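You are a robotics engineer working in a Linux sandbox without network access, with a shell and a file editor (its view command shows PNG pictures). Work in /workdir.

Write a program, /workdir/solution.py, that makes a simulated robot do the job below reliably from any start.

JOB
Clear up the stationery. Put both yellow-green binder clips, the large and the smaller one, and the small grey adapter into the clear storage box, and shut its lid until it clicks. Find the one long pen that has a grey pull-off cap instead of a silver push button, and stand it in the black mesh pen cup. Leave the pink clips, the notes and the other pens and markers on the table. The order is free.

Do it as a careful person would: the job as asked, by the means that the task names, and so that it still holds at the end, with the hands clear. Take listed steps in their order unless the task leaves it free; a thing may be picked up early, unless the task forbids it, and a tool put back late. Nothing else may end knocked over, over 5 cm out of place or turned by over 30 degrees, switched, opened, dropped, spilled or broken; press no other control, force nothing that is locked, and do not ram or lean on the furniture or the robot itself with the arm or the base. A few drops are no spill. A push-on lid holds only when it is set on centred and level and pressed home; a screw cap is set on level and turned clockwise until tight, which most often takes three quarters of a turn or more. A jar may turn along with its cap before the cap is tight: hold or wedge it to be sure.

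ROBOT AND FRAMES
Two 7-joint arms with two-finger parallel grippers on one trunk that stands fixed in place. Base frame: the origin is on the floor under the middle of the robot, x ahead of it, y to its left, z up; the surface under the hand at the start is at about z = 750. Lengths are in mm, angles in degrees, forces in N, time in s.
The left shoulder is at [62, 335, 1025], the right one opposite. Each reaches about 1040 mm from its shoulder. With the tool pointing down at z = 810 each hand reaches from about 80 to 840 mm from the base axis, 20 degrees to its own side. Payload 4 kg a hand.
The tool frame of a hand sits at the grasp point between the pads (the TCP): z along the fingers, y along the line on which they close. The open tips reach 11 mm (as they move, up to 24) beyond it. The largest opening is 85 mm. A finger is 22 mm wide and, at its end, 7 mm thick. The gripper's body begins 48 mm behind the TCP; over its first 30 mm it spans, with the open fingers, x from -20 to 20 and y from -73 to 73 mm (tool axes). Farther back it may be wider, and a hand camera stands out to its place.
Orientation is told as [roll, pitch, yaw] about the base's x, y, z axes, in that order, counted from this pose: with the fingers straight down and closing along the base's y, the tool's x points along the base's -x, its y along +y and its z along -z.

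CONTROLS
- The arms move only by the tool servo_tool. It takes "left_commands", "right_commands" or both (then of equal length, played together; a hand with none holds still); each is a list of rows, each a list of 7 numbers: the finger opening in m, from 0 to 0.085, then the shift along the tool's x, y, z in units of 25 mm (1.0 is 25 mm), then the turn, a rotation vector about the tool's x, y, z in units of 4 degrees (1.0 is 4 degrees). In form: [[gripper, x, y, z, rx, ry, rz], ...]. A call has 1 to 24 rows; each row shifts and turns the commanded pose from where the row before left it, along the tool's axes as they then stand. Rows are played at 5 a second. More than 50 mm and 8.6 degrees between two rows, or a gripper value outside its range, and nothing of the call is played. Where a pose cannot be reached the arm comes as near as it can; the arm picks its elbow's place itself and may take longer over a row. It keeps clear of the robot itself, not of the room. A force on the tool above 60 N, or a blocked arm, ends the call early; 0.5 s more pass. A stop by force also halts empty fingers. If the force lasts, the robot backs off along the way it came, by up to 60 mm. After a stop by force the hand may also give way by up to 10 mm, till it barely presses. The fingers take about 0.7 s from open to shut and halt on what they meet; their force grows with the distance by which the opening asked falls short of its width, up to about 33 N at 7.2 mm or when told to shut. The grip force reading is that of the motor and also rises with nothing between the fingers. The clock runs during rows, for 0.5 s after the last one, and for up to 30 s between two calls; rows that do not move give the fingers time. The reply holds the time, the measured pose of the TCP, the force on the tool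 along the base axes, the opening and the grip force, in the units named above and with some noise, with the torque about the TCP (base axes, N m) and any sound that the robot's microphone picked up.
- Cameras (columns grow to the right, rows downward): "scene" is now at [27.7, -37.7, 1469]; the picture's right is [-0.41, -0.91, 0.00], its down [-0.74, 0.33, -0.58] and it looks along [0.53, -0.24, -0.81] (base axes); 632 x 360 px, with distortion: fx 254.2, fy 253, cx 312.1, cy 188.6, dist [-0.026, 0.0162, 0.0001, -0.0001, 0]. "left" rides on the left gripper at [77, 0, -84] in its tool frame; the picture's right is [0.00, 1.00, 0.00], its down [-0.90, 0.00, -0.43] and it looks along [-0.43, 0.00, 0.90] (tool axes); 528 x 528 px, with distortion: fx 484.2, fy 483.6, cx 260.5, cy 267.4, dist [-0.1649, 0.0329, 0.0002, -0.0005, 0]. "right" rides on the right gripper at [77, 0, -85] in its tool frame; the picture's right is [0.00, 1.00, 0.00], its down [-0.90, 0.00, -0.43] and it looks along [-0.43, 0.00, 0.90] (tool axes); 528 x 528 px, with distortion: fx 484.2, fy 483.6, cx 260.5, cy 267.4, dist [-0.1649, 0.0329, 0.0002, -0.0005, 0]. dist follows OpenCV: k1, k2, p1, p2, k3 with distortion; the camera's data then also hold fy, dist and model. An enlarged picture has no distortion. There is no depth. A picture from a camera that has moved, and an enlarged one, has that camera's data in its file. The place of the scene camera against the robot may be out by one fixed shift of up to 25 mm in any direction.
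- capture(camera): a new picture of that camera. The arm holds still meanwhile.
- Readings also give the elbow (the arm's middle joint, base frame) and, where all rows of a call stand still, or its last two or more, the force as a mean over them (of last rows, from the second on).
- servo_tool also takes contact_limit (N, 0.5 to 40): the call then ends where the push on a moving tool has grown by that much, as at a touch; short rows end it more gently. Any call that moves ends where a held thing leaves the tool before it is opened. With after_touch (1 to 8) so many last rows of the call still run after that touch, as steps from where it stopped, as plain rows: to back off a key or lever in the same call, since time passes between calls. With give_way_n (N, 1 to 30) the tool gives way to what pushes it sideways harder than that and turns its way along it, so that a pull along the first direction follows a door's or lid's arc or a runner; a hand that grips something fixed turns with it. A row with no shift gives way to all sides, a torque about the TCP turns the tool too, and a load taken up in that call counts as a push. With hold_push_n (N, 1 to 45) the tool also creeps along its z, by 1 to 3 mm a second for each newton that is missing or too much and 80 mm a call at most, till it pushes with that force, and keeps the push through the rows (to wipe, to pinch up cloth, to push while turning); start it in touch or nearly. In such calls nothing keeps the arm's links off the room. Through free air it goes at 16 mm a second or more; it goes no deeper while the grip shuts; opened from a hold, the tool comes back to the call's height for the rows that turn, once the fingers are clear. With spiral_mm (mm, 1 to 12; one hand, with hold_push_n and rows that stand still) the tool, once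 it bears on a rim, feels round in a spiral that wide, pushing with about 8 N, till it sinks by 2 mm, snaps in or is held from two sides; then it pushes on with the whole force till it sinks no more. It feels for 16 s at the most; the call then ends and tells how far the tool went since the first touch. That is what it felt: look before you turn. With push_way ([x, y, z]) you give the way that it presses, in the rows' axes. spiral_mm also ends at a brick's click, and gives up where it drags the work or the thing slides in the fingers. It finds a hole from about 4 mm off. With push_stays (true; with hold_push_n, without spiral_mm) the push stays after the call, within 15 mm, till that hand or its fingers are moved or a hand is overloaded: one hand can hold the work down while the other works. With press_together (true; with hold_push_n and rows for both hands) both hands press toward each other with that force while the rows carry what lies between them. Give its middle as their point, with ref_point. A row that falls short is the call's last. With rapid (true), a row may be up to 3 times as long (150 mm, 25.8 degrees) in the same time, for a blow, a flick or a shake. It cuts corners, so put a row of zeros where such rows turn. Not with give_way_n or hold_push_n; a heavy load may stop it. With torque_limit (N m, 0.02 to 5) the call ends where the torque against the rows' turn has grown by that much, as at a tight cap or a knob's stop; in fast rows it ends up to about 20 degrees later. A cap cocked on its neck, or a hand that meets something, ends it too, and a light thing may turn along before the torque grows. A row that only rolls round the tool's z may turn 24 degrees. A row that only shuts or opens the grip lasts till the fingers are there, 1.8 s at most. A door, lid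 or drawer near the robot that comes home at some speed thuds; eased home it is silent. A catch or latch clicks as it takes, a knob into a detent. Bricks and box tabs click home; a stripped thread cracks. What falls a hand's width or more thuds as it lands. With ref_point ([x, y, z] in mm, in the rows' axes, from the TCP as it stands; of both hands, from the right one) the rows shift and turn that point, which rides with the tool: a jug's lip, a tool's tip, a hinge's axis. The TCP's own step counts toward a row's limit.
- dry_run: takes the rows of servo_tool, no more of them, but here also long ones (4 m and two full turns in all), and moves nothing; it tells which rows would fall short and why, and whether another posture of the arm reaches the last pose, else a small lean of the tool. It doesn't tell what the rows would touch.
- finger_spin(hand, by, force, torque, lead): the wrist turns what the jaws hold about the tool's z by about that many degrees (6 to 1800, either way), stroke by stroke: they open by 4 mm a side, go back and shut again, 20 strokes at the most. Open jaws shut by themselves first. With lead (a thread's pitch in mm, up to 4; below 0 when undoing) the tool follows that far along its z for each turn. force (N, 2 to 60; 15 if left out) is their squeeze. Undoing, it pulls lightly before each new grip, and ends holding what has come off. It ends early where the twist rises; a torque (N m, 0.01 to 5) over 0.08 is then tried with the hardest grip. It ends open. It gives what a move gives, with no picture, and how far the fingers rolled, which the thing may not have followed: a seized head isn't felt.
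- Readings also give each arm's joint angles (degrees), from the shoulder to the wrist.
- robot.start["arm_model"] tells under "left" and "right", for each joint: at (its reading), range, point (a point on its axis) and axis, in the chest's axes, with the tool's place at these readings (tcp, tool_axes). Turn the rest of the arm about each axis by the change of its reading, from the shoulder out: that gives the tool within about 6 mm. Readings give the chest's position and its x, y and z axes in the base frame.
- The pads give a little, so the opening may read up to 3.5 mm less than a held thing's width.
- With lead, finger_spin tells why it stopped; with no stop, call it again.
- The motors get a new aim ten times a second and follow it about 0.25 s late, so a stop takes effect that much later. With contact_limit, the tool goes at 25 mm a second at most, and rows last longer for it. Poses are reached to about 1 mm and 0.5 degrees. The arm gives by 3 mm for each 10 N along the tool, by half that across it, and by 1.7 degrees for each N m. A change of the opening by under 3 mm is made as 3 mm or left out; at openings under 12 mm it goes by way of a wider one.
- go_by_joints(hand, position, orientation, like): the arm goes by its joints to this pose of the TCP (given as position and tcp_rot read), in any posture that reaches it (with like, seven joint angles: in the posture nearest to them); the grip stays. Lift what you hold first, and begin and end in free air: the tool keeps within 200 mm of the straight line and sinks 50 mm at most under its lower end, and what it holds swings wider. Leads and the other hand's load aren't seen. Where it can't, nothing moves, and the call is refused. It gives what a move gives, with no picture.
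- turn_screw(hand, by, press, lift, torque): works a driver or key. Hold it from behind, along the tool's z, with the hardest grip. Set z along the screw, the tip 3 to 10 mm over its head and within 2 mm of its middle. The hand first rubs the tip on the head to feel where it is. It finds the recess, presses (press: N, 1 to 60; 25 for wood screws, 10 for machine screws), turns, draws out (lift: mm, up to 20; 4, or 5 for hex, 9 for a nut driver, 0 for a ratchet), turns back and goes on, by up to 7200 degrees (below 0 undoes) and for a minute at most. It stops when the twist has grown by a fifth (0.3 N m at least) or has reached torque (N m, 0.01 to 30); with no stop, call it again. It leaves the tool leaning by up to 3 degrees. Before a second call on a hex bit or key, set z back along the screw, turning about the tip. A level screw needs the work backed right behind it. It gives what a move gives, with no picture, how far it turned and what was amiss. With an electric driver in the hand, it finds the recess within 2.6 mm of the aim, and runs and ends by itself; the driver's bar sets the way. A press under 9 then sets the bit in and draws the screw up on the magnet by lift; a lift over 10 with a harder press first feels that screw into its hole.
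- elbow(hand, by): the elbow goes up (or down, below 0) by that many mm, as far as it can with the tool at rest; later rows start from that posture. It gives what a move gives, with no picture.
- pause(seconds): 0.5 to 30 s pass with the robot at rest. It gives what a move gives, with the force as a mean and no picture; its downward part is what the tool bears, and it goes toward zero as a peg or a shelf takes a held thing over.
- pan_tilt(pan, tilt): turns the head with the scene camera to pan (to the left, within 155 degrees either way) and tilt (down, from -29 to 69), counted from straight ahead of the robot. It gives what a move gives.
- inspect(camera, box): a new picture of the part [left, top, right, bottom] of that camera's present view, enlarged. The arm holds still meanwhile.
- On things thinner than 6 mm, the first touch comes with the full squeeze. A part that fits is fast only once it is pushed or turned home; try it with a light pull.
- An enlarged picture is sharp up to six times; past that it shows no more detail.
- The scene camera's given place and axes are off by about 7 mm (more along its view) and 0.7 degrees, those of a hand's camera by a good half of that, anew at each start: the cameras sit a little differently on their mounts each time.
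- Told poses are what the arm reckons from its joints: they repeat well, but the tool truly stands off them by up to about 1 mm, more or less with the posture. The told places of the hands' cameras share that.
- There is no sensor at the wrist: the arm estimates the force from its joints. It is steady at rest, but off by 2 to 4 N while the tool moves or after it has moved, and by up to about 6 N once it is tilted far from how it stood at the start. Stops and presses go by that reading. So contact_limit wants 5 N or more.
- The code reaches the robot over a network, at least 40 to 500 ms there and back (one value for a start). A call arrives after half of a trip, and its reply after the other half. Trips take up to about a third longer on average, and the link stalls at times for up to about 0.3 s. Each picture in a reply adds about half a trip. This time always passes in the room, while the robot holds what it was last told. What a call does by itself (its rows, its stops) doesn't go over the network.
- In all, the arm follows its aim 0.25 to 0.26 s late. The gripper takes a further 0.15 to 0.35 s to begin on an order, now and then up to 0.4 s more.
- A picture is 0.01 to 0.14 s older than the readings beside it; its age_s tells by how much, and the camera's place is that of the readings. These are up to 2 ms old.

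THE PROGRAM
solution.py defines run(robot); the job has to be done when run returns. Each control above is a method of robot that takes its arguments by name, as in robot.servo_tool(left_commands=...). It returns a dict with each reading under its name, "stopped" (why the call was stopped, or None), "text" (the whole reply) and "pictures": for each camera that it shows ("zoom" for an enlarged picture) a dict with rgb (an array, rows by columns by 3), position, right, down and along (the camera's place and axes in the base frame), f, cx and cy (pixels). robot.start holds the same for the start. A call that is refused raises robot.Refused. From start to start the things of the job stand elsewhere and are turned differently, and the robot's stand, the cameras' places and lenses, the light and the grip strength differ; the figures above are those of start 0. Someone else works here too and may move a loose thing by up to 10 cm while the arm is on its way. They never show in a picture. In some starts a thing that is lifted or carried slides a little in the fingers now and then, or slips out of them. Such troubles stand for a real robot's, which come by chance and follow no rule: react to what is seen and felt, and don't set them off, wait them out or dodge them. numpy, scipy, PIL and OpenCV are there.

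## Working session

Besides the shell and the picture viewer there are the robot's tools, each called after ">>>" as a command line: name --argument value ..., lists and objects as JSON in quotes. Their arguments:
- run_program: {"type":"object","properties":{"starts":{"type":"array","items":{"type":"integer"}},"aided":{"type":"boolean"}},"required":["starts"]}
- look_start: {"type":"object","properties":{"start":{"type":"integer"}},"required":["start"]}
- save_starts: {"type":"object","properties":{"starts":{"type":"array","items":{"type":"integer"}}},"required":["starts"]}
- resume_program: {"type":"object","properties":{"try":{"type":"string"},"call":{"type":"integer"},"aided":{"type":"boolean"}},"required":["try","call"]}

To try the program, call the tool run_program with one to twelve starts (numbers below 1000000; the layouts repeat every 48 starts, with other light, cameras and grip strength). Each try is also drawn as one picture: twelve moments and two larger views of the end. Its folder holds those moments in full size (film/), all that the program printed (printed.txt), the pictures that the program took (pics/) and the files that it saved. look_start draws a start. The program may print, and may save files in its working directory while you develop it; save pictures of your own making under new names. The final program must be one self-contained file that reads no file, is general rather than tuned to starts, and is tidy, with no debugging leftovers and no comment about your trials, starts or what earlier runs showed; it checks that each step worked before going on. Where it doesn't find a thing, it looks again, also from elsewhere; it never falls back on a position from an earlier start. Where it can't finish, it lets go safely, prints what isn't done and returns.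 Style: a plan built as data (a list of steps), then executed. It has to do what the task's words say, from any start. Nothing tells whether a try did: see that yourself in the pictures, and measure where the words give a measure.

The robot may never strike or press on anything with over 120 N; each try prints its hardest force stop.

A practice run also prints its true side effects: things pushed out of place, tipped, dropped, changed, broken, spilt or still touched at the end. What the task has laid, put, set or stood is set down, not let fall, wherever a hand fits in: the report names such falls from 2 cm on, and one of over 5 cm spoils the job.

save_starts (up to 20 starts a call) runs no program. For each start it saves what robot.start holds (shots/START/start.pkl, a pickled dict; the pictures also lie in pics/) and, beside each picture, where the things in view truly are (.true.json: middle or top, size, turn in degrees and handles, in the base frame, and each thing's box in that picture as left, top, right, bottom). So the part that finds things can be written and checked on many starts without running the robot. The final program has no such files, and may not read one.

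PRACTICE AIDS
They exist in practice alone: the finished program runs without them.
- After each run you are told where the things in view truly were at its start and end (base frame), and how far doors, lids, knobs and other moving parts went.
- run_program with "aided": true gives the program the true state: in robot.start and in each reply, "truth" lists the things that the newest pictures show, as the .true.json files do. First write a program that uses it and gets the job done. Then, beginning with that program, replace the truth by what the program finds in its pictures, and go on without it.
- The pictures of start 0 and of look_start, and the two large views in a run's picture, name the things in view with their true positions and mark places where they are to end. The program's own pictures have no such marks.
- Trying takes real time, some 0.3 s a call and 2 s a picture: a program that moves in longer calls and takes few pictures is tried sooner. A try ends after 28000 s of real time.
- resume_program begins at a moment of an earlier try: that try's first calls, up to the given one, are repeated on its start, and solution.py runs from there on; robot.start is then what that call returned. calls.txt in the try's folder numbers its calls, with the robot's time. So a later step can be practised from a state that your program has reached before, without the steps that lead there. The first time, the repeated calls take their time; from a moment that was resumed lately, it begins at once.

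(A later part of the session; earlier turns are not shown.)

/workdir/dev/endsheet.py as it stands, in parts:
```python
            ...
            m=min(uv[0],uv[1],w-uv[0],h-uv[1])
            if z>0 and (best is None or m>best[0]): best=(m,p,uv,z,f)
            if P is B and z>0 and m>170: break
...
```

>>> run_program --starts '[211,164,165,167,168,169,170,171,172,173,174,175]'

```text
start 211: the program ran to its end; ended at 295 s after 165 calls; force stops 0; side effects: none; picture: runs/035_start211/film.png
truly, at the start (base frame, mm): large binder clip middle [375.0, 182.0, 754.0], turned 159.0 degrees; storage box middle [693.0, -279.0, 798.0], turned 54.0 degrees; medium binder clip middle [316.0, -88.0, 753.0], turned 129.0 degrees; adapter middle [487.0, -68.0, 756.0], turned -25.0 degrees; storage box lid middle [778.0, -162.0, 827.0], turned to 182.3 degrees (shut 0.0, open 182.0); capped pen middle [420.0, -285.0, 755.0], turned 0.0 degrees; pen cup middle [408.0, 43.0, 799.0], turned 114.0 degrees; black pen button middle [572.0, 28.0, 756.0], slid to -0.0 (shut 0.0, open 7.0); large green clip jaw middle [374.0, 182.0, 758.0], turned to -0.0 degrees (shut 0.0, open 36.0); memo note middle [607.0, 43.0, 750.0], its own corners [[588.0, -7.0, 750.0], [657.0, 24.0, 750.0], [627.0, 93.0, 750.0], [557.0, 63.0, 750.0]], 100% lying open; upper large green clip handle middle [347.0, 193.0, 754.0], turned to -0.0 degrees (shut 0.0, open 162.0); memo note middle [596.0, 145.0, 750.0], its own corners [[628.0, 102.0, 750.0], [639.0, 177.0, 750.0], [564.0, 189.0, 750.0], [553.0, 114.0, 750.0]], 100% lying open; lower large green clip handle middle [347.0, 193.0, 752.0], turned to -0.0 degrees (shut 0.0, open 162.0); gel pen middle [638.0, 58.0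, 755.0], turned 113.0 degrees; medium pink clip jaw middle [654.0, 85.0, 756.0], turned to -0.0 degrees (shut 0.0, open 36.0); small pink clip jaw middle [604.0, 196.0, 755.0], turned to -0.0 degrees (shut 0.0, open 36.0)
truly, at the end (base frame, mm): storage box middle [694.0, -281.0, 798.0], turned 54.0 degrees; medium binder clip middle [680.0, -248.0, 756.0], turned 68.0 degrees; adapter middle [657.0, -282.0, 759.0], turned 69.0 degrees; storage box lid middle [693.0, -283.0, 855.0], turned to -0.0 degrees (shut 0.0, open 182.0); capped pen middle [407.0, 41.0, 819.0], turned -157.0 degrees; pen cup middle [408.0, 43.0, 799.0], turned 114.0 degrees; phone middle [590.0, -482.0, 754.0], turned 84.0 degrees
truly, parts that move: storage box lid turns from 0 (shut) to 182 (open) degrees: 182.3 at the start, -0 to 182.3 on the way, -0 at the end; black pen button slides from 0 (shut) to 7 (open) mm: -0 at the start, -0 to -0 on the way, -0 at the end; large green clip jaw turns from 0 (shut) to 36 (open) degrees: -0 at the start, -0 to -0 on the way, -0 at the end; upper large green clip handle turns from 0 (shut) to 162 (open) degrees: -0 at the start, -0 to -0 on the way, -0 at the end; lower large green clip handle turns from 0 (shut) to 162 (open) degrees: -0 at the start, -0 to -0 on the way, -0 at the end; medium pink clip jaw turns from 0 (shut) to 36 (open) degrees: -0 at the start, -0 to -0 on the way, -0 at the end; small pink clip jaw turns from 0 (shut) to 36 (open) degrees: -0 at the start, -0 to -0 on the way, -0 at the end; medium green clip jaw turns from 0 (shut) to 36 (open) degrees: -0 at the start, -0 to -0 on the way, -0 at the end
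Done.

start 164: the program ran to its end; ended at 319 s after 153 calls; force stops 0; side effects: none; picture: runs/035_start164/film.png
truly, at the start (base frame, mm): large binder clip middle [506.0, 311.0, 754.0], turned -178.0 degrees; storage box middle [795.0, -146.0, 798.0], turned -27.0 degrees; medium binder clip middle [464.0, -64.0, 753.0], turned 19.0 degrees; adapter middle [454.0, -256.0, 756.0], turned 78.0 degrees; storage box lid middle [924.0, -212.0, 827.0], turned to 182.3 degrees (shut 0.0, open 182.0); capped pen middle [420.0, -185.0, 755.0], turned 0.0 degrees; pen cup middle [323.0, 130.0, 799.0], turned 108.0 degrees; pen cap middle [421.0, -129.0, 755.0], turned 0.0 degrees; medium green clip jaw middle [465.0, -64.0, 756.0], turned to -0.0 degrees (shut 0.0, open 36.0); upper medium green clip handle middle [486.0, -57.0, 754.0], turned to -0.0 degrees (shut 0.0, open 163.0); lower medium green clip handle middle [486.0, -57.0, 751.0], turned to -0.0 degrees (shut 0.0, open 163.0)
truly, at the end (base frame, mm): storage box middle [796.0, -142.0, 798.0], turned -27.0 degrees; storage box lid middle [794.0, -141.0, 855.0], turned to -0.0 degrees (shut 0.0, open 182.0); capped pen middle [321.0, 126.0, 819.0], turned -163.0 degrees; pen cup middle [323.0, 130.0, 799.0], turned 108.0 degrees; phone middle [590.0, -382.0, 754.0], turned 84.0 degrees; black pen refill middle [610.0, 331.0, 753.0], slid to -0.0 (shut 0.0, open 7.0)
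truly, parts that move: storage box lid turns from 0 (shut) to 182 (open) degrees: 182.3 at the start, -0 to 182.3 on the way, -0 at the end; medium green clip jaw turns from 0 (shut) to 36 (open) degrees: -0 at the start, -0 to -0 on the way, -0 at the end; upper medium green clip handle turns from 0 (shut) to 163 (open) degrees: -0 at the start, -0 to -0 on the way, -0 at the end; lower medium green clip handle turns from 0 (shut) to 163 (open) degrees: -0 at the start, -0 to -0 on the way, -0 at the end; upper large green clip handle turns from 0 (shut) to 162 (open) degrees: -0 at the start, -0 to -0 on the way, -0 at the end; large green clip jaw turns from 0 (shut) to 36 (open) degrees: -0 at the start, -0 to -0 on the way, -0 at the end; lower large green clip handle turns from 0 (shut) to 162 (open) degrees: -0 at the start, -0 to -0 on the way, -0 at the end; black pen refill slides from 0 (shut) to 7 (open) mm: -0 at the start, -0 to -0 on the way, -0 at the end
Done.

start 165: the program ran to its end; ended at 266 s after 150 calls; force stops 0; side effects: none; picture: runs/035_start165/film.png
truly, at the start (base frame, mm): large binder clip middle [585.0, 334.0, 754.0], turned 52.0 degrees; storage box middle [726.0, -182.0, 798.0], turned -54.0 degrees; medium binder clip middle [657.0, 58.0, 753.0], turned 98.0 degrees; adapter middle [459.0, -221.0, 756.0], turned 16.0 degrees; storage box lid middle [811.0, -300.0, 827.0], turned to 182.3 degrees (shut 0.0, open 182.0); capped pen middle [520.0, -185.0, 755.0], turned 0.0 degrees; pen cup middle [624.0, 487.0, 799.0], turned -115.0 degrees; upper medium green clip handle middle [653.0, 81.0, 754.0], turned to -0.0 degrees (shut 0.0, open 163.0); lower medium green clip handle middle [653.0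, 81.0, 751.0], turned to -0.0 degrees (shut 0.0, open 163.0); medium green clip jaw middle [657.0, 59.0, 756.0], turned to -0.0 degrees (shut 0.0, open 36.0); black pen button middle [672.0, 128.0, 756.0], slid to -0.0 (shut 0.0, open 7.0); large green clip jaw middle [585.0, 335.0, 758.0], turned to -0.0 degrees (shut 0.0, open 36.0)
truly, at the end (base frame, mm): storage box middle [731.0, -181.0, 798.0], turned -54.0 degrees; adapter middle [692.0, -174.0, 759.0], turned -39.0 degrees; storage box lid middle [730.0, -179.0, 855.0], turned to -0.0 degrees (shut 0.0, open 182.0); capped pen middle [627.0, 490.0, 819.0], turned -6.0 degrees; pen cup middle [624.0, 487.0, 799.0], turned -115.0 degrees; pen cap middle [628.0, 490.0, 875.0], turned -6.0 degrees
truly, parts that move: storage box lid turns from 0 (shut) to 182 (open) degrees: 182.3 at the start, -0 to 182.3 on the way, -0 at the end; upper medium green clip handle turns from 0 (shut) to 163 (open) degrees: -0 at the start, -0 to -0 on the way, -0 at the end; lower medium green clip handle turns from 0 (shut) to 163 (open) degrees: -0 at the start, -0 to -0 on the way, -0 at the end; medium green clip jaw turns from 0 (shut) to 36 (open) degrees: -0 at the start, -0 to -0 on the way, -0 at the end; black pen button slides from 0 (shut) to 7 (open) mm: -0 at the start, -0 to -0 on the way, -0 at the end; large green clip jaw turns from 0 (shut) to 36 (open) degrees: -0 at the start, -0 to -0 on the way, -0 at the end; upper large green clip handle turns from 0 (shut) to 162 (open) degrees: -0 at the start, -0 to -0 on the way, -0 at the end; lower large green clip handle turns from 0 (shut) to 162 (open) degrees: -0 at the start, -0 to -0 on the way, -0 at the end
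Done.

start 167: the program ran to its end; ended at 255 s after 150 calls; force stops 0; side effects: none; picture: runs/035_start167/film.png
truly, at the start (base frame, mm): large binder clip middle [434.0, -66.0, 754.0], turned 5.0 degrees; storage box middle [650.0, -87.0, 798.0], turned -38.0 degrees; medium binder clip middle [416.0, 36.0, 753.0], turned 161.0 degrees; adapter middle [362.0, 97.0, 756.0], turned 58.0 degrees; storage box lid middle [765.0, -175.0, 827.0], turned to 182.3 degrees (shut 0.0, open 182.0); capped pen middle [420.0, -185.0, 755.0], turned 0.0 degrees; pen cup middle [378.0, 395.0, 799.0], turned -152.0 degrees; medium green clip jaw middle [415.0, 36.0, 756.0], turned to -0.0 degrees (shut 0.0, open 36.0); upper medium green clip handle middle [394.0, 43.0, 754.0], turned to -0.0 degrees (shut 0.0, open 163.0); lower medium green clip handle middle [394.0, 43.0, 751.0], turned to -0.0 degrees (shut 0.0, open 163.0); black pen button middle [572.0, 128.0, 756.0], slid to -0.0 (shut 0.0, open 7.0); memo note middle [607.0, 143.0, 750.0], its own corners [[588.0, 93.0, 750.0], [658.0, 124.0, 750.0], [627.0, 193.0, 750.0], [557.0, 163.0, 750.0]], 100% lying open; memo note middle [596.0, 245.0, 750.0], its own corners [[628.0, 202.0, 750.0], [640.0, 277.0, 750.0], [564.0, 289.0, 750.0], [553.0, 214.0, 750.0]], 100% lying open; gel pen middle [638.0, 158.0, 755.0], turned 113.0 degrees; large green clip jaw middle [436.0, -66.0, 758.0], turned to -0.0 degrees (shut 0.0, open 36.0); upper large green clip handle middle [464.0, -63.0, 754.0], turned to -0.0 degrees (shut 0.0, open 162.0)
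truly, at the end (base frame, mm): large binder clip middle [653.0, -54.0, 757.0], turned -22.0 degrees; storage box middle [652.0, -87.0, 798.0], turned -37.0 degrees; adapter middle [607.0, -90.0, 759.0], turned 143.0 degrees; storage box lid middle [650.0, -85.0, 855.0], turned to -0.0 degrees (shut 0.0, open 182.0); capped pen middle [381.0, 392.0, 819.0], turned 3.0 degrees; pen cup middle [378.0, 395.0, 799.0], turned -152.0 degrees; pen cap middle [383.0, 392.0, 875.0], turned 3.0 degrees; phone middle [590.0, -382.0, 754.0], turned 84.0 degrees; black pen refill middle [610.0, 331.0, 753.0], slid to -0.0 (shut 0.0, open 7.0)
truly, parts that move: storage box lid turns from 0 (shut) to 182 (open) degrees: 182.3 at the start, -0 to 182.3 on the way, -0 at the end; medium green clip jaw turns from 0 (shut) to 36 (open) degrees: -0 at the start, -0 to -0 on the way, -0 at the end; upper medium green clip handle turns from 0 (shut) to 163 (open) degrees: -0 at the start, -0 to -0 on the way, -0 at the end; lower medium green clip handle turns from 0 (shut) to 163 (open) degrees: -0 at the start, -0 to -0 on the way, -0 at the end; black pen button slides from 0 (shut) to 7 (open) mm: -0 at the start, -0 to -0 on the way, -0 at the end; large green clip jaw turns from 0 (shut) to 36 (open) degrees: -0 at the start, -0 to -0 on the way, -0 at the end; upper large green clip handle turns from 0 (shut) to 162 (open) degrees: -0 at the start, -0 to -0 on the way, -0 at the end; lower large green clip handle turns from 0 (shut) to 162 (open) degrees: -0 at the start, -0 to -0 on the way, -0 at the end
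Done.

start 168: the program ran to its end; ended at 329 s after 157 calls; force stops 0; side effects: none; picture: runs/035_start168/film.png
truly, at the start (base frame, mm): large binder clip middle [456.0, 32.0, 754.0], turned 124.0 degrees; storage box middle [681.0, -293.0, 798.0], turned 114.0 degrees; medium binder clip middle [374.0, 79.0, 753.0], turned -16.0 degrees; adapter middle [476.0, -137.0, 756.0], turned 110.0 degrees; storage box lid middle [621.0, -160.0, 827.0], turned to 182.3 degrees (shut 0.0, open 182.0); capped pen middle [470.0, -285.0, 755.0], turned 0.0 degrees; pen cup middle [425.0, 200.0, 799.0], turned -87.0 degrees; large green clip jaw middle [455.0, 33.0, 758.0], turned to -0.0 degrees (shut 0.0, open 36.0); upper large green clip handle middle [439.0, 57.0, 754.0], turned to -0.0 degrees (shut 0.0, open 162.0); upper medium green clip handle middle [397.0, 72.0, 754.0], turned to -0.0 degrees (shut 0.0, open 163.0); medium green clip jaw middle [375.0, 78.0, 756.0], turned to -0.0 degrees (shut 0.0, open 36.0); pen cap middle [471.0, -229.0, 755.0], turned 0.0 degrees; black pen button middle [622.0, 28.0, 756.0], slid to -0.0 (shut 0.0, open 7.0); memo note middle [646.0, 145.0, 750.0], its own corners [[678.0, 102.0, 750.0], [689.0, 177.0, 750.0], [614.0, 189.0, 750.0], [603.0, 114.0, 750.0]], 100% lying open; memo note middle [657.0, 43.0, 750.0], its own corners [[638.0, -7.0, 750.0], [707.0, 24.0, 750.0], [677.0, 93.0, 750.0], [607.0, 63.0, 750.0]], 100% lying open; small pink clip jaw middle [654.0, 196.0, 755.0], turned to -0.0 degrees (shut 0.0, open 36.0)
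truly, at the end (base frame, mm): storage box middle [681.0, -294.0, 798.0], turned 114.0 degrees; adapter middle [696.0, -252.0, 759.0], turned 112.0 degrees; storage box lid middle [682.0, -296.0, 855.0], turned to -0.0 degrees (shut 0.0, open 182.0); capped pen middle [424.0, 196.0, 819.0], turned -37.0 degrees; pen cup middle [425.0, 200.0, 799.0], turned -87.0 degrees; phone middle [640.0, -482.0, 754.0], turned 84.0 degrees; pen cap middle [425.0, 195.0, 875.0], turned -37.0 degrees
truly, parts that move: storage box lid turns from 0 (shut) to 182 (open) degrees: 182.3 at the start, -0 to 182.3 on the way, -0 at the end; large green clip jaw turns from 0 (shut) to 36 (open) degrees: -0 at the start, -0 to -0 on the way, -0 at the end; upper large green clip handle turns from 0 (shut) to 162 (open) degrees: -0 at the start, -0 to -0 on the way, -0 at the end; upper medium green clip handle turns from 0 (shut) to 163 (open) degrees: -0 at the start, -0 to -0 on the way, -0 at the end; medium green clip jaw turns from 0 (shut) to 36 (open) degrees: -0 at the start, -0 to -0 on the way, -0 at the end; black pen button slides from 0 (shut) to 7 (open) mm: -0 at the start, -0 to -0 on the way, -0 at the end; small pink clip jaw turns from 0 (shut) to 36 (open) degrees: -0 at the start, -0 to -0 on the way, -0 at the end; lower large green clip handle turns from 0 (shut) to 162 (open) degrees: -0 at the start, -0 to -0 on the way, -0 at the end
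Done.

start 169: the program ran to its end; ended at 279 s after 151 calls; force stops 0; side effects: none; picture: runs/035_start169/film.png
truly, at the start (base frame, mm): large binder clip middle [471.0, 221.0, 754.0], turned -18.0 degrees; storage box middle [881.0, -104.0, 798.0], turned -142.0 degrees; adapter middle [473.0, -166.0, 756.0], turned 25.0 degrees; storage box lid middle [766.0, -192.0, 827.0], turned to 182.3 degrees (shut 0.0, open 182.0); capped pen middle [520.0, -185.0, 755.0], turned 0.0 degrees; pen cup middle [571.0, 226.0, 799.0], turned -8.0 degrees; pen cap middle [521.0, -129.0, 755.0], turned 0.0 degrees; upper medium green clip handle middle [407.0, 96.0, 754.0], turned to -0.0 degrees (shut 0.0, open 163.0); medium green clip jaw middle [427.0, 88.0, 756.0], turned to -0.0 degrees (shut 0.0, open 36.0); large green clip jaw middle [472.0, 220.0, 758.0], turned to -0.0 degrees (shut 0.0, open 36.0); upper large green clip handle middle [500.0, 212.0, 754.0], turned to -0.0 degrees (shut 0.0, open 162.0); lower large green clip handle middle [500.0, 212.0, 752.0], turned to -0.0 degrees (shut 0.0, open 162.0)
truly, at the end (base frame, mm): large binder clip middle [930.0, -98.0, 757.0], turned -89.0 degrees; storage box middle [883.0, -102.0, 798.0], turned -143.0 degrees; medium binder clip middle [900.0, -55.0, 756.0], turned -92.0 degrees; adapter middle [913.0, -73.0, 760.0], turned -3.0 degrees; storage box lid middle [885.0, -101.0, 855.0], turned to -0.0 degrees (shut 0.0, open 182.0); capped pen middle [572.0, 224.0, 819.0], turned -126.0 degrees; pen cup middle [571.0, 226.0, 799.0], turned -8.0 degrees; pen cap middle [572.0, 223.0, 875.0], turned -126.0 degrees
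truly, parts that move: storage box lid turns from 0 (shut) to 182 (open) degrees: 182.3 at the start, -0 to 182.3 on the way, -0 at the end; upper medium green clip handle turns from 0 (shut) to 163 (open) degrees: -0 at the start, -0 to -0 on the way, -0 at the end; medium green clip jaw turns from 0 (shut) to 36 (open) degrees: -0 at the start, -0 to -0 on the way, -0 at the end; large green clip jaw turns from 0 (shut) to 36 (open) degrees: -0 at the start, -0 to -0 on the way, -0 at the end; upper large green clip handle turns from 0 (shut) to 162 (open) degrees: -0 at the start, -0 to -0 on the way, -0 at the end; lower large green clip handle turns from 0 (shut) to 162 (open) degrees: -0 at the start, -0 to -0 on the way, -0 at the end; black pen button slides from 0 (shut) to 7 (open) mm: -0 at the start, -0 to -0 on the way, -0 at the end; lower medium green clip handle turns from 0 (shut) to 163 (open) degrees: -0 at the start, -0 to -0 on the way, -0 at the end
Done.

start 170: the program ran to its end; ended at 327 s after 167 calls; force stops 0; side effects: none; picture: runs/035_start170/film.png
truly, at the start (base frame, mm): large binder clip middle [467.0, 19.0, 754.0], turned -144.0 degrees; storage box middle [639.0, -228.0, 798.0], turned 150.0 degrees; medium binder clip middle [324.0, -250.0, 753.0], turned -67.0 degrees; adapter middle [492.0, -372.0, 756.0], turned -70.0 degrees; storage box lid middle [513.0, -155.0, 827.0], turned to 182.3 degrees (shut 0.0, open 182.0); capped pen middle [470.0, -235.0, 755.0], turned 0.0 degrees; pen cup middle [370.0, 198.0, 799.0], turned -157.0 degrees
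truly, at the end (base frame, mm): large binder clip middle [609.0, -243.0, 757.0], turned -180.0 degrees; storage box middle [640.0, -230.0, 798.0], turned 150.0 degrees; medium binder clip middle [672.0, -214.0, 756.0], turned -19.0 degrees; adapter middle [635.0, -193.0, 759.0], turned -30.0 degrees; storage box lid middle [642.0, -232.0, 855.0], turned to -0.0 degrees (shut 0.0, open 182.0); capped pen middle [373.0, 197.0, 819.0], turned -157.0 degrees; pen cup middle [370.0, 198.0, 799.0], turned -157.0 degrees; pen cap middle [372.0, 196.0, 875.0], turned -157.0 degrees; phone middle [640.0, -432.0, 754.0], turned 84.0 degrees
truly, parts that move: storage box lid turns from 0 (shut) to 182 (open) degrees: 182.3 at the start, -0 to 182.3 on the way, -0 at the end; upper medium green clip handle turns from 0 (shut) to 163 (open) degrees: -0 at the start, -0 to -0 on the way, -0 at the end; large green clip jaw turns from 0 (shut) to 36 (open) degrees: -0 at the start, -0 to -0 on the way, -0 at the end; upper large green clip handle turns from 0 (shut) to 162 (open) degrees: -0 at the start, -0 to -0 on the way, -0 at the end; black pen button slides from 0 (shut) to 7 (open) mm: -0 at the start, -0 to -0 on the way, -0 at the end; lower large green clip handle turns from 0 (shut) to 162 (open) degrees: -0 at the start, -0 to -0 on the way, -0 at the end; medium pink clip jaw turns from 0 (shut) to 36 (open) degrees: -0 at the start, -0 to -0 on the way, -0 at the end; medium green clip jaw turns from 0 (shut) to 36 (open) degrees: -0 at the start, -0 to -0 on the way, -0 at the end
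Done.

start 171: the program ran to its end; ended at 271 s after 155 calls; force stops 0; side effects: none; picture: runs/035_start171/film.png
truly, at the start (base frame, mm): large binder clip middle [420.0, 56.0, 754.0], turned 107.0 degrees; storage box middle [718.0, -226.0, 798.0], turned 13.0 degrees; medium binder clip middle [442.0, -17.0, 753.0], turned 167.0 degrees; adapter middle [236.0, 45.0, 756.0], turned -132.0 degrees; storage box lid middle [859.0, -192.0, 827.0], turned to 182.3 degrees (shut 0.0, open 182.0); capped pen middle [370.0, -235.0, 755.0], turned 0.0 degrees; pen cup middle [472.0, 263.0, 799.0], turned 126.0 degrees; pen cap middle [371.0, -179.0, 755.0], turned 0.0 degrees; large green clip jaw middle [420.0, 57.0, 758.0], turned to -0.0 degrees (shut 0.0, open 36.0); upper large green clip handle middle [411.0, 85.0, 754.0], turned to -0.0 degrees (shut 0.0, open 162.0); lower large green clip handle middle [411.0, 85.0, 752.0], turned to -0.0 degrees (shut 0.0, open 162.0); medium green clip jaw middle [441.0, -17.0, 756.0], turned to -0.0 degrees (shut 0.0, open 36.0); upper medium green clip handle middle [419.0, -12.0, 754.0], turned to -0.0 degrees (shut 0.0, open 163.0); lower medium green clip handle middle [419.0, -12.0, 751.0], turned to -0.0 degrees (shut 0.0, open 163.0)
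truly, at the end (base frame, mm): storage box middle [720.0, -228.0, 798.0], turned 12.0 degrees; adapter middle [678.0, -210.0, 759.0], turned -168.0 degrees; storage box lid middle [718.0, -229.0, 855.0], turned to -0.0 degrees (shut 0.0, open 182.0); capped pen middle [474.0, 267.0, 819.0], turned -6.0 degrees; pen cup middle [472.0, 263.0, 799.0], turned 126.0 degrees; pen cap middle [475.0, 267.0, 875.0], turned -6.0 degrees; phone middle [540.0, -432.0, 754.0], turned 84.0 degrees
truly, parts that move: storage box lid turns from 0 (shut) to 182 (open) degrees: 182.3 at the start, -0 to 182.3 on the way, -0 at the end; large green clip jaw turns from 0 (shut) to 36 (open) degrees: -0 at the start, -0 to -0 on the way, -0 at the end; upper large green clip handle turns from 0 (shut) to 162 (open) degrees: -0 at the start, -0 to -0 on the way, -0 at the end; lower large green clip handle turns from 0 (shut) to 162 (open) degrees: -0 at the start, -0 to -0 on the way, -0 at the end; medium green clip jaw turns from 0 (shut) to 36 (open) degrees: -0 at the start, -0 to -0 on the way, -0 at the end; upper medium green clip handle turns from 0 (shut) to 163 (open) degrees: -0 at the start, -0 to -0 on the way, -0 at the end; lower medium green clip handle turns from 0 (shut) to 163 (open) degrees: -0 at the start, -0 to -0 on the way, -0 at the end; black pen button slides from 0 (shut) to 7 (open) mm: -0 at the start, -0 to -0 on the way, -0 at the end
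Done.

start 172: the program ran to its end; ended at 332 s after 161 calls; force stops 0; side effects: none; picture: runs/035_start172/film.png
truly, at the start (base frame, mm): large binder clip middle [464.0, -55.0, 754.0], turned 28.0 degrees; storage box middle [637.0, -58.0, 798.0], turned 75.0 degrees; medium binder clip middle [363.0, -132.0, 753.0], turned 60.0 degrees; adapter middle [364.0, 100.0, 756.0], turned 87.0 degrees; storage box lid middle [675.0, 82.0, 827.0], turned to 182.3 degrees (shut 0.0, open 182.0); capped pen middle [470.0, -185.0, 755.0], turned 0.0 degrees; pen cup middle [409.0, 343.0, 799.0], turned -32.0 degrees; medium green clip jaw middle [364.0, -131.0, 756.0], turned to -0.0 degrees (shut 0.0, open 36.0); upper medium green clip handle middle [375.0, -112.0, 754.0], turned to -0.0 degrees (shut 0.0, open 163.0); lower medium green clip handle middle [375.0, -112.0, 751.0], turned to -0.0 degrees (shut 0.0, open 163.0)
truly, at the end (base frame, mm): storage box middle [637.0, -60.0, 798.0], turned 76.0 degrees; adapter middle [672.0, -34.0, 759.0], turned 78.0 degrees; storage box lid middle [636.0, -62.0, 855.0], turned to -0.0 degrees (shut 0.0, open 182.0); capped pen middle [412.0, 343.0, 830.0], turned 147.0 degrees; pen cup middle [409.0, 343.0, 799.0], turned -32.0 degrees; pen cap middle [412.0, 344.0, 774.0], turned 147.0 degrees; phone middle [640.0, -382.0, 754.0], turned 84.0 degrees
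truly, parts that move: storage box lid turns from 0 (shut) to 182 (open) degrees: 182.3 at the start, -0 to 182.3 on the way, -0 at the end; medium green clip jaw turns from 0 (shut) to 36 (open) degrees: -0 at the start, -0 to -0 on the way, -0 at the end; upper medium green clip handle turns from 0 (shut) to 163 (open) degrees: -0 at the start, -0 to -0 on the way, -0 at the end; lower medium green clip handle turns from 0 (shut) to 163 (open) degrees: -0 at the start, -0 to -0 on the way, -0 at the end; black pen button slides from 0 (shut) to 7 (open) mm: -0 at the start, -0 to -0 on the way, -0 at the end; medium pink clip jaw turns from 0 (shut) to 36 (open) degrees: -0 at the start, -0 to -0 on the way, -0 at the end; upper medium pink clip handle turns from 0 (shut) to 163 (open) degrees: -0 at the start, -0 to -0 on the way, -0 at the end; black pen refill slides from 0 (shut) to 7 (open) mm: -0 at the start, -0 to -0 on the way, -0 at the end
Done.

start 173: the program ran to its end; ended at 336 s after 155 calls; force stops 0; side effects: none; picture: runs/035_start173/film.png
truly, at the start (base frame, mm): large binder clip middle [586.0, -74.0, 754.0], turned -173.0 degrees; storage box middle [594.0, -245.0, 798.0], turned 26.0 degrees; medium binder clip middle [307.0, -5.0, 753.0], turned -166.0 degrees; adapter middle [289.0, -182.0, 756.0], turned -145.0 degrees; storage box lid middle [724.0, -181.0, 827.0], turned to 182.3 degrees (shut 0.0, open 182.0); capped pen middle [420.0, -235.0, 755.0], turned 0.0 degrees; pen cup middle [329.0, 113.0, 799.0], turned 46.0 degrees; pen cap middle [421.0, -179.0, 755.0], turned 0.0 degrees; black pen button middle [572.0, 78.0, 756.0], slid to -0.0 (shut 0.0, open 7.0)
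truly, at the end (base frame, mm): storage box middle [593.0, -247.0, 798.0], turned 26.0 degrees; adapter middle [616.0, -202.0, 759.0], turned -154.0 degrees; storage box lid middle [591.0, -248.0, 855.0], turned to -0.0 degrees (shut 0.0, open 182.0); capped pen middle [330.0, 112.0, 819.0], turned -167.0 degrees; pen cup middle [329.0, 113.0, 799.0], turned 46.0 degrees; phone middle [590.0, -432.0, 754.0], turned 84.0 degrees
truly, parts that move: storage box lid turns from 0 (shut) to 182 (open) degrees: 182.3 at the start, -0 to 182.3 on the way, -0 at the end; black pen button slides from 0 (shut) to 7 (open) mm: -0 at the start, -0 to -0 on the way, -0 at the end; medium green clip jaw turns from 0 (shut) to 36 (open) degrees: -0 at the start, -0 to -0 on the way, -0 at the end; small pink clip jaw turns from 0 (shut) to 36 (open) degrees: -0 at the start, -0 to -0 on the way, -0 at the end; upper small pink clip handle turns from 0 (shut) to 165 (open) degrees: -0 at the start, -0 to -0 on the way, -0 at the end; lower small pink clip handle turns from 0 (shut) to 165 (open) degrees: -0 at the start, -0 to -0 on the way, -0 at the end; upper large green clip handle turns from 0 (shut) to 162 (open) degrees: -0 at the start, -0 to -0 on the way, -0 at the end; upper medium green clip handle turns from 0 (shut) to 163 (open) degrees: -0 at the start, -0 to -0 on the way, -0 at the end
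Done.

start 174: the program ran to its end; ended at 308 s after 151 calls; force stops 0; side effects: none; picture: runs/035_start174/film.png
truly, at the start (base frame, mm): large binder clip middle [368.0, -45.0, 754.0], turned -63.0 degrees; storage box middle [821.0, -110.0, 798.0], turned -80.0 degrees; adapter middle [432.0, -257.0, 756.0], turned 137.0 degrees; storage box lid middle [846.0, -253.0, 827.0], turned to 182.3 degrees (shut 0.0, open 182.0); capped pen middle [470.0, -185.0, 755.0], turned 0.0 degrees; pen cup middle [407.0, 437.0, 799.0], turned -69.0 degrees; medium green clip jaw middle [360.0, -216.0, 756.0], turned to -0.0 degrees (shut 0.0, open 36.0); upper medium green clip handle middle [337.0, -215.0, 754.0], turned to -0.0 degrees (shut 0.0, open 163.0); pen cap middle [471.0, -129.0, 755.0], turned 0.0 degrees; black pen button middle [622.0, 128.0, 756.0], slid to -0.0 (shut 0.0, open 7.0); large green clip jaw middle [368.0, -47.0, 758.0], turned to -0.0 degrees (shut 0.0, open 36.0); upper large green clip handle middle [381.0, -72.0, 754.0], turned to -0.0 degrees (shut 0.0, open 162.0); lower large green clip handle middle [381.0, -72.0, 752.0], turned to -0.0 degrees (shut 0.0, open 162.0); memo note middle [657.0, 143.0, 750.0], its own corners [[638.0, 93.0, 750.0], [707.0, 124.0, 750.0], [677.0, 193.0, 750.0], [607.0, 163.0, 750.0]], 100% lying open; memo note middle [646.0, 245.0, 750.0], its own corners [[678.0, 202.0, 750.0], [689.0, 277.0, 750.0], [614.0, 289.0, 750.0], [603.0, 214.0, 750.0]], 100% lying open; gel pen middle [688.0, 158.0, 755.0], turned 113.0 degrees
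truly, at the end (base frame, mm): storage box middle [821.0, -108.0, 798.0], turned -81.0 degrees; adapter middle [848.0, -70.0, 759.0], turned 91.0 degrees; storage box lid middle [821.0, -106.0, 855.0], turned to -0.0 degrees (shut 0.0, open 182.0); capped pen middle [408.0, 437.0, 819.0], turned 3.0 degrees; pen cup middle [407.0, 437.0, 799.0], turned -69.0 degrees; pen cap middle [409.0, 437.0, 875.0], turned 3.0 degrees; phone middle [640.0, -382.0, 754.0], turned 84.0 degrees
truly, parts that move: storage box lid turns from 0 (shut) to 182 (open) degrees: 182.3 at the start, -0 to 182.3 on the way, -0 at the end; medium green clip jaw turns from 0 (shut) to 36 (open) degrees: -0 at the start, -0 to -0 on the way, -0 at the end; upper medium green clip handle turns from 0 (shut) to 163 (open) degrees: -0 at the start, -0 to -0 on the way, -0 at the end; black pen button slides from 0 (shut) to 7 (open) mm: -0 at the start, -0 to -0 on the way, -0 at the end; large green clip jaw turns from 0 (shut) to 36 (open) degrees: -0 at the start, -0 to -0 on the way, -0 at the end; upper large green clip handle turns from 0 (shut) to 162 (open) degrees: -0 at the start, -0 to -0 on the way, -0 at the end; lower large green clip handle turns from 0 (shut) to 162 (open) degrees: -0 at the start, -0 to -0 on the way, -0 at the end; small pink clip jaw turns from 0 (shut) to 36 (open) degrees: -0 at the start, -0 to -0 on the way, -0 at the end
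Done.

start 175: the program ran to its end; ended at 283 s after 162 calls; force stops 0; side effects: none; picture: runs/035_start175/film.png
truly, at the start (base frame, mm): large binder clip middle [541.0, -25.0, 754.0], turned -63.0 degrees; storage box middle [718.0, -225.0, 798.0], turned -84.0 degrees; medium binder clip middle [630.0, 90.0, 753.0], turned 10.0 degrees; adapter middle [381.0, -81.0, 756.0], turned 13.0 degrees; storage box lid middle [733.0, -370.0, 827.0], turned to 182.3 degrees (shut 0.0, open 182.0); capped pen middle [520.0, -235.0, 755.0], turned 0.0 degrees; pen cup middle [544.0, 155.0, 799.0], turned -83.0 degrees; large green clip jaw middle [541.0, -27.0, 758.0], turned to -0.0 degrees (shut 0.0, open 36.0); medium green clip jaw middle [631.0, 91.0, 756.0], turned to -0.0 degrees (shut 0.0, open 36.0); upper large green clip handle middle [554.0, -52.0, 754.0], turned to -0.0 degrees (shut 0.0, open 162.0); lower large green clip handle middle [554.0, -52.0, 752.0], turned to -0.0 degrees (shut 0.0, open 162.0); upper medium green clip handle middle [653.0, 95.0, 754.0], turned to -0.0 degrees (shut 0.0, open 163.0); lower medium green clip handle middle [653.0, 95.0, 751.0], turned to -0.0 degrees (shut 0.0, open 163.0); black pen button middle [672.0, 78.0, 756.0], slid to -0.0 (shut 0.0, open 7.0); memo note middle [707.0, 93.0, 750.0], its own corners [[688.0, 43.0, 750.0], [758.0, 74.0, 750.0], [727.0, 143.0, 750.0], [657.0, 113.0, 750.0]], 100% lying open; memo note middle [696.0, 195.0, 750.0], its own corners [[728.0, 152.0, 750.0], [739.0, 227.0, 750.0], [664.0, 239.0, 750.0], [653.0, 164.0, 750.0]], 100% lying open
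truly, at the end (base frame, mm): storage box middle [718.0, -224.0, 798.0], turned -85.0 degrees; adapter middle [772.0, -226.0, 759.0], turned 50.0 degrees; storage box lid middle [718.0, -221.0, 855.0], turned to -0.0 degrees (shut 0.0, open 182.0); capped pen middle [544.0, 231.0, 819.0], turned -127.0 degrees; pen cup middle [543.0, 233.0, 799.0], turned -82.0 degrees; pen cap middle [543.0, 230.0, 875.0], turned -127.0 degrees; phone middle [690.0, -432.0, 754.0], turned 84.0 degrees
truly, parts that move: storage box lid turns from 0 (shut) to 182 (open) degrees: 182.3 at the start, -0 to 182.3 on the way, -0 at the end; large green clip jaw turns from 0 (shut) to 36 (open) degrees: -0 at the start, -0 to -0 on the way, -0 at the end; medium green clip jaw turns from 0 (shut) to 36 (open) degrees: -0 at the start, -0 to -0 on the way, -0 at the end; upper large green clip handle turns from 0 (shut) to 162 (open) degrees: -0 at the start, -0 to -0 on the way, -0 at the end; lower large green clip handle turns from 0 (shut) to 162 (open) degrees: -0 at the start, -0 to -0 on the way, -0 at the end; upper medium green clip handle turns from 0 (shut) to 163 (open) degrees: -0 at the start, -0 to -0 on the way, -0 at the end; lower medium green clip handle turns from 0 (shut) to 163 (open) degrees: -0 at the start, -0 to -0 on the way, -0 at the end; black pen button slides from 0 (shut) to 7 (open) mm: -0 at the start, -0 to -0 on the way, -0 at the end
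put one yellow-green clip into the box: the box or the cup has been moved
Done.
```

```bash
cd /workdir && sed -i "s/if z>0 and (best is None or m>best\[0\])/if P is B and p['along'][2]>-0.6: continue\n            if z>0 and (best is None or m>best[0])/" dev/endsheet.py && python3 dev/endsheet.py 034 196:777,-177:515,202 198:824,-126:416,313 162:795,-182:385,413 && cp viz/s.png viz/a.png && python3 dev/endsheet.py 035 211:694,-281:408,43 164:796,-142:323,130 165:731,-181:624,487 167:652,-87:378,395 168:681,-294:425,200 169:883,-102:571,226 170:640,-230:370,198 171:720,-228:472,263 172:637,-60:409,343 173:593,-247:329,113 174:821,-108:407,437 175:718,-224:543,233 && python3 -c "
import cv2,numpy as np
cv2.imwrite('viz/s.png',np.vstack([cv2.imread('viz/a.png'),cv2.imread('viz/s.png')]))"
```

```text
(no output)
```

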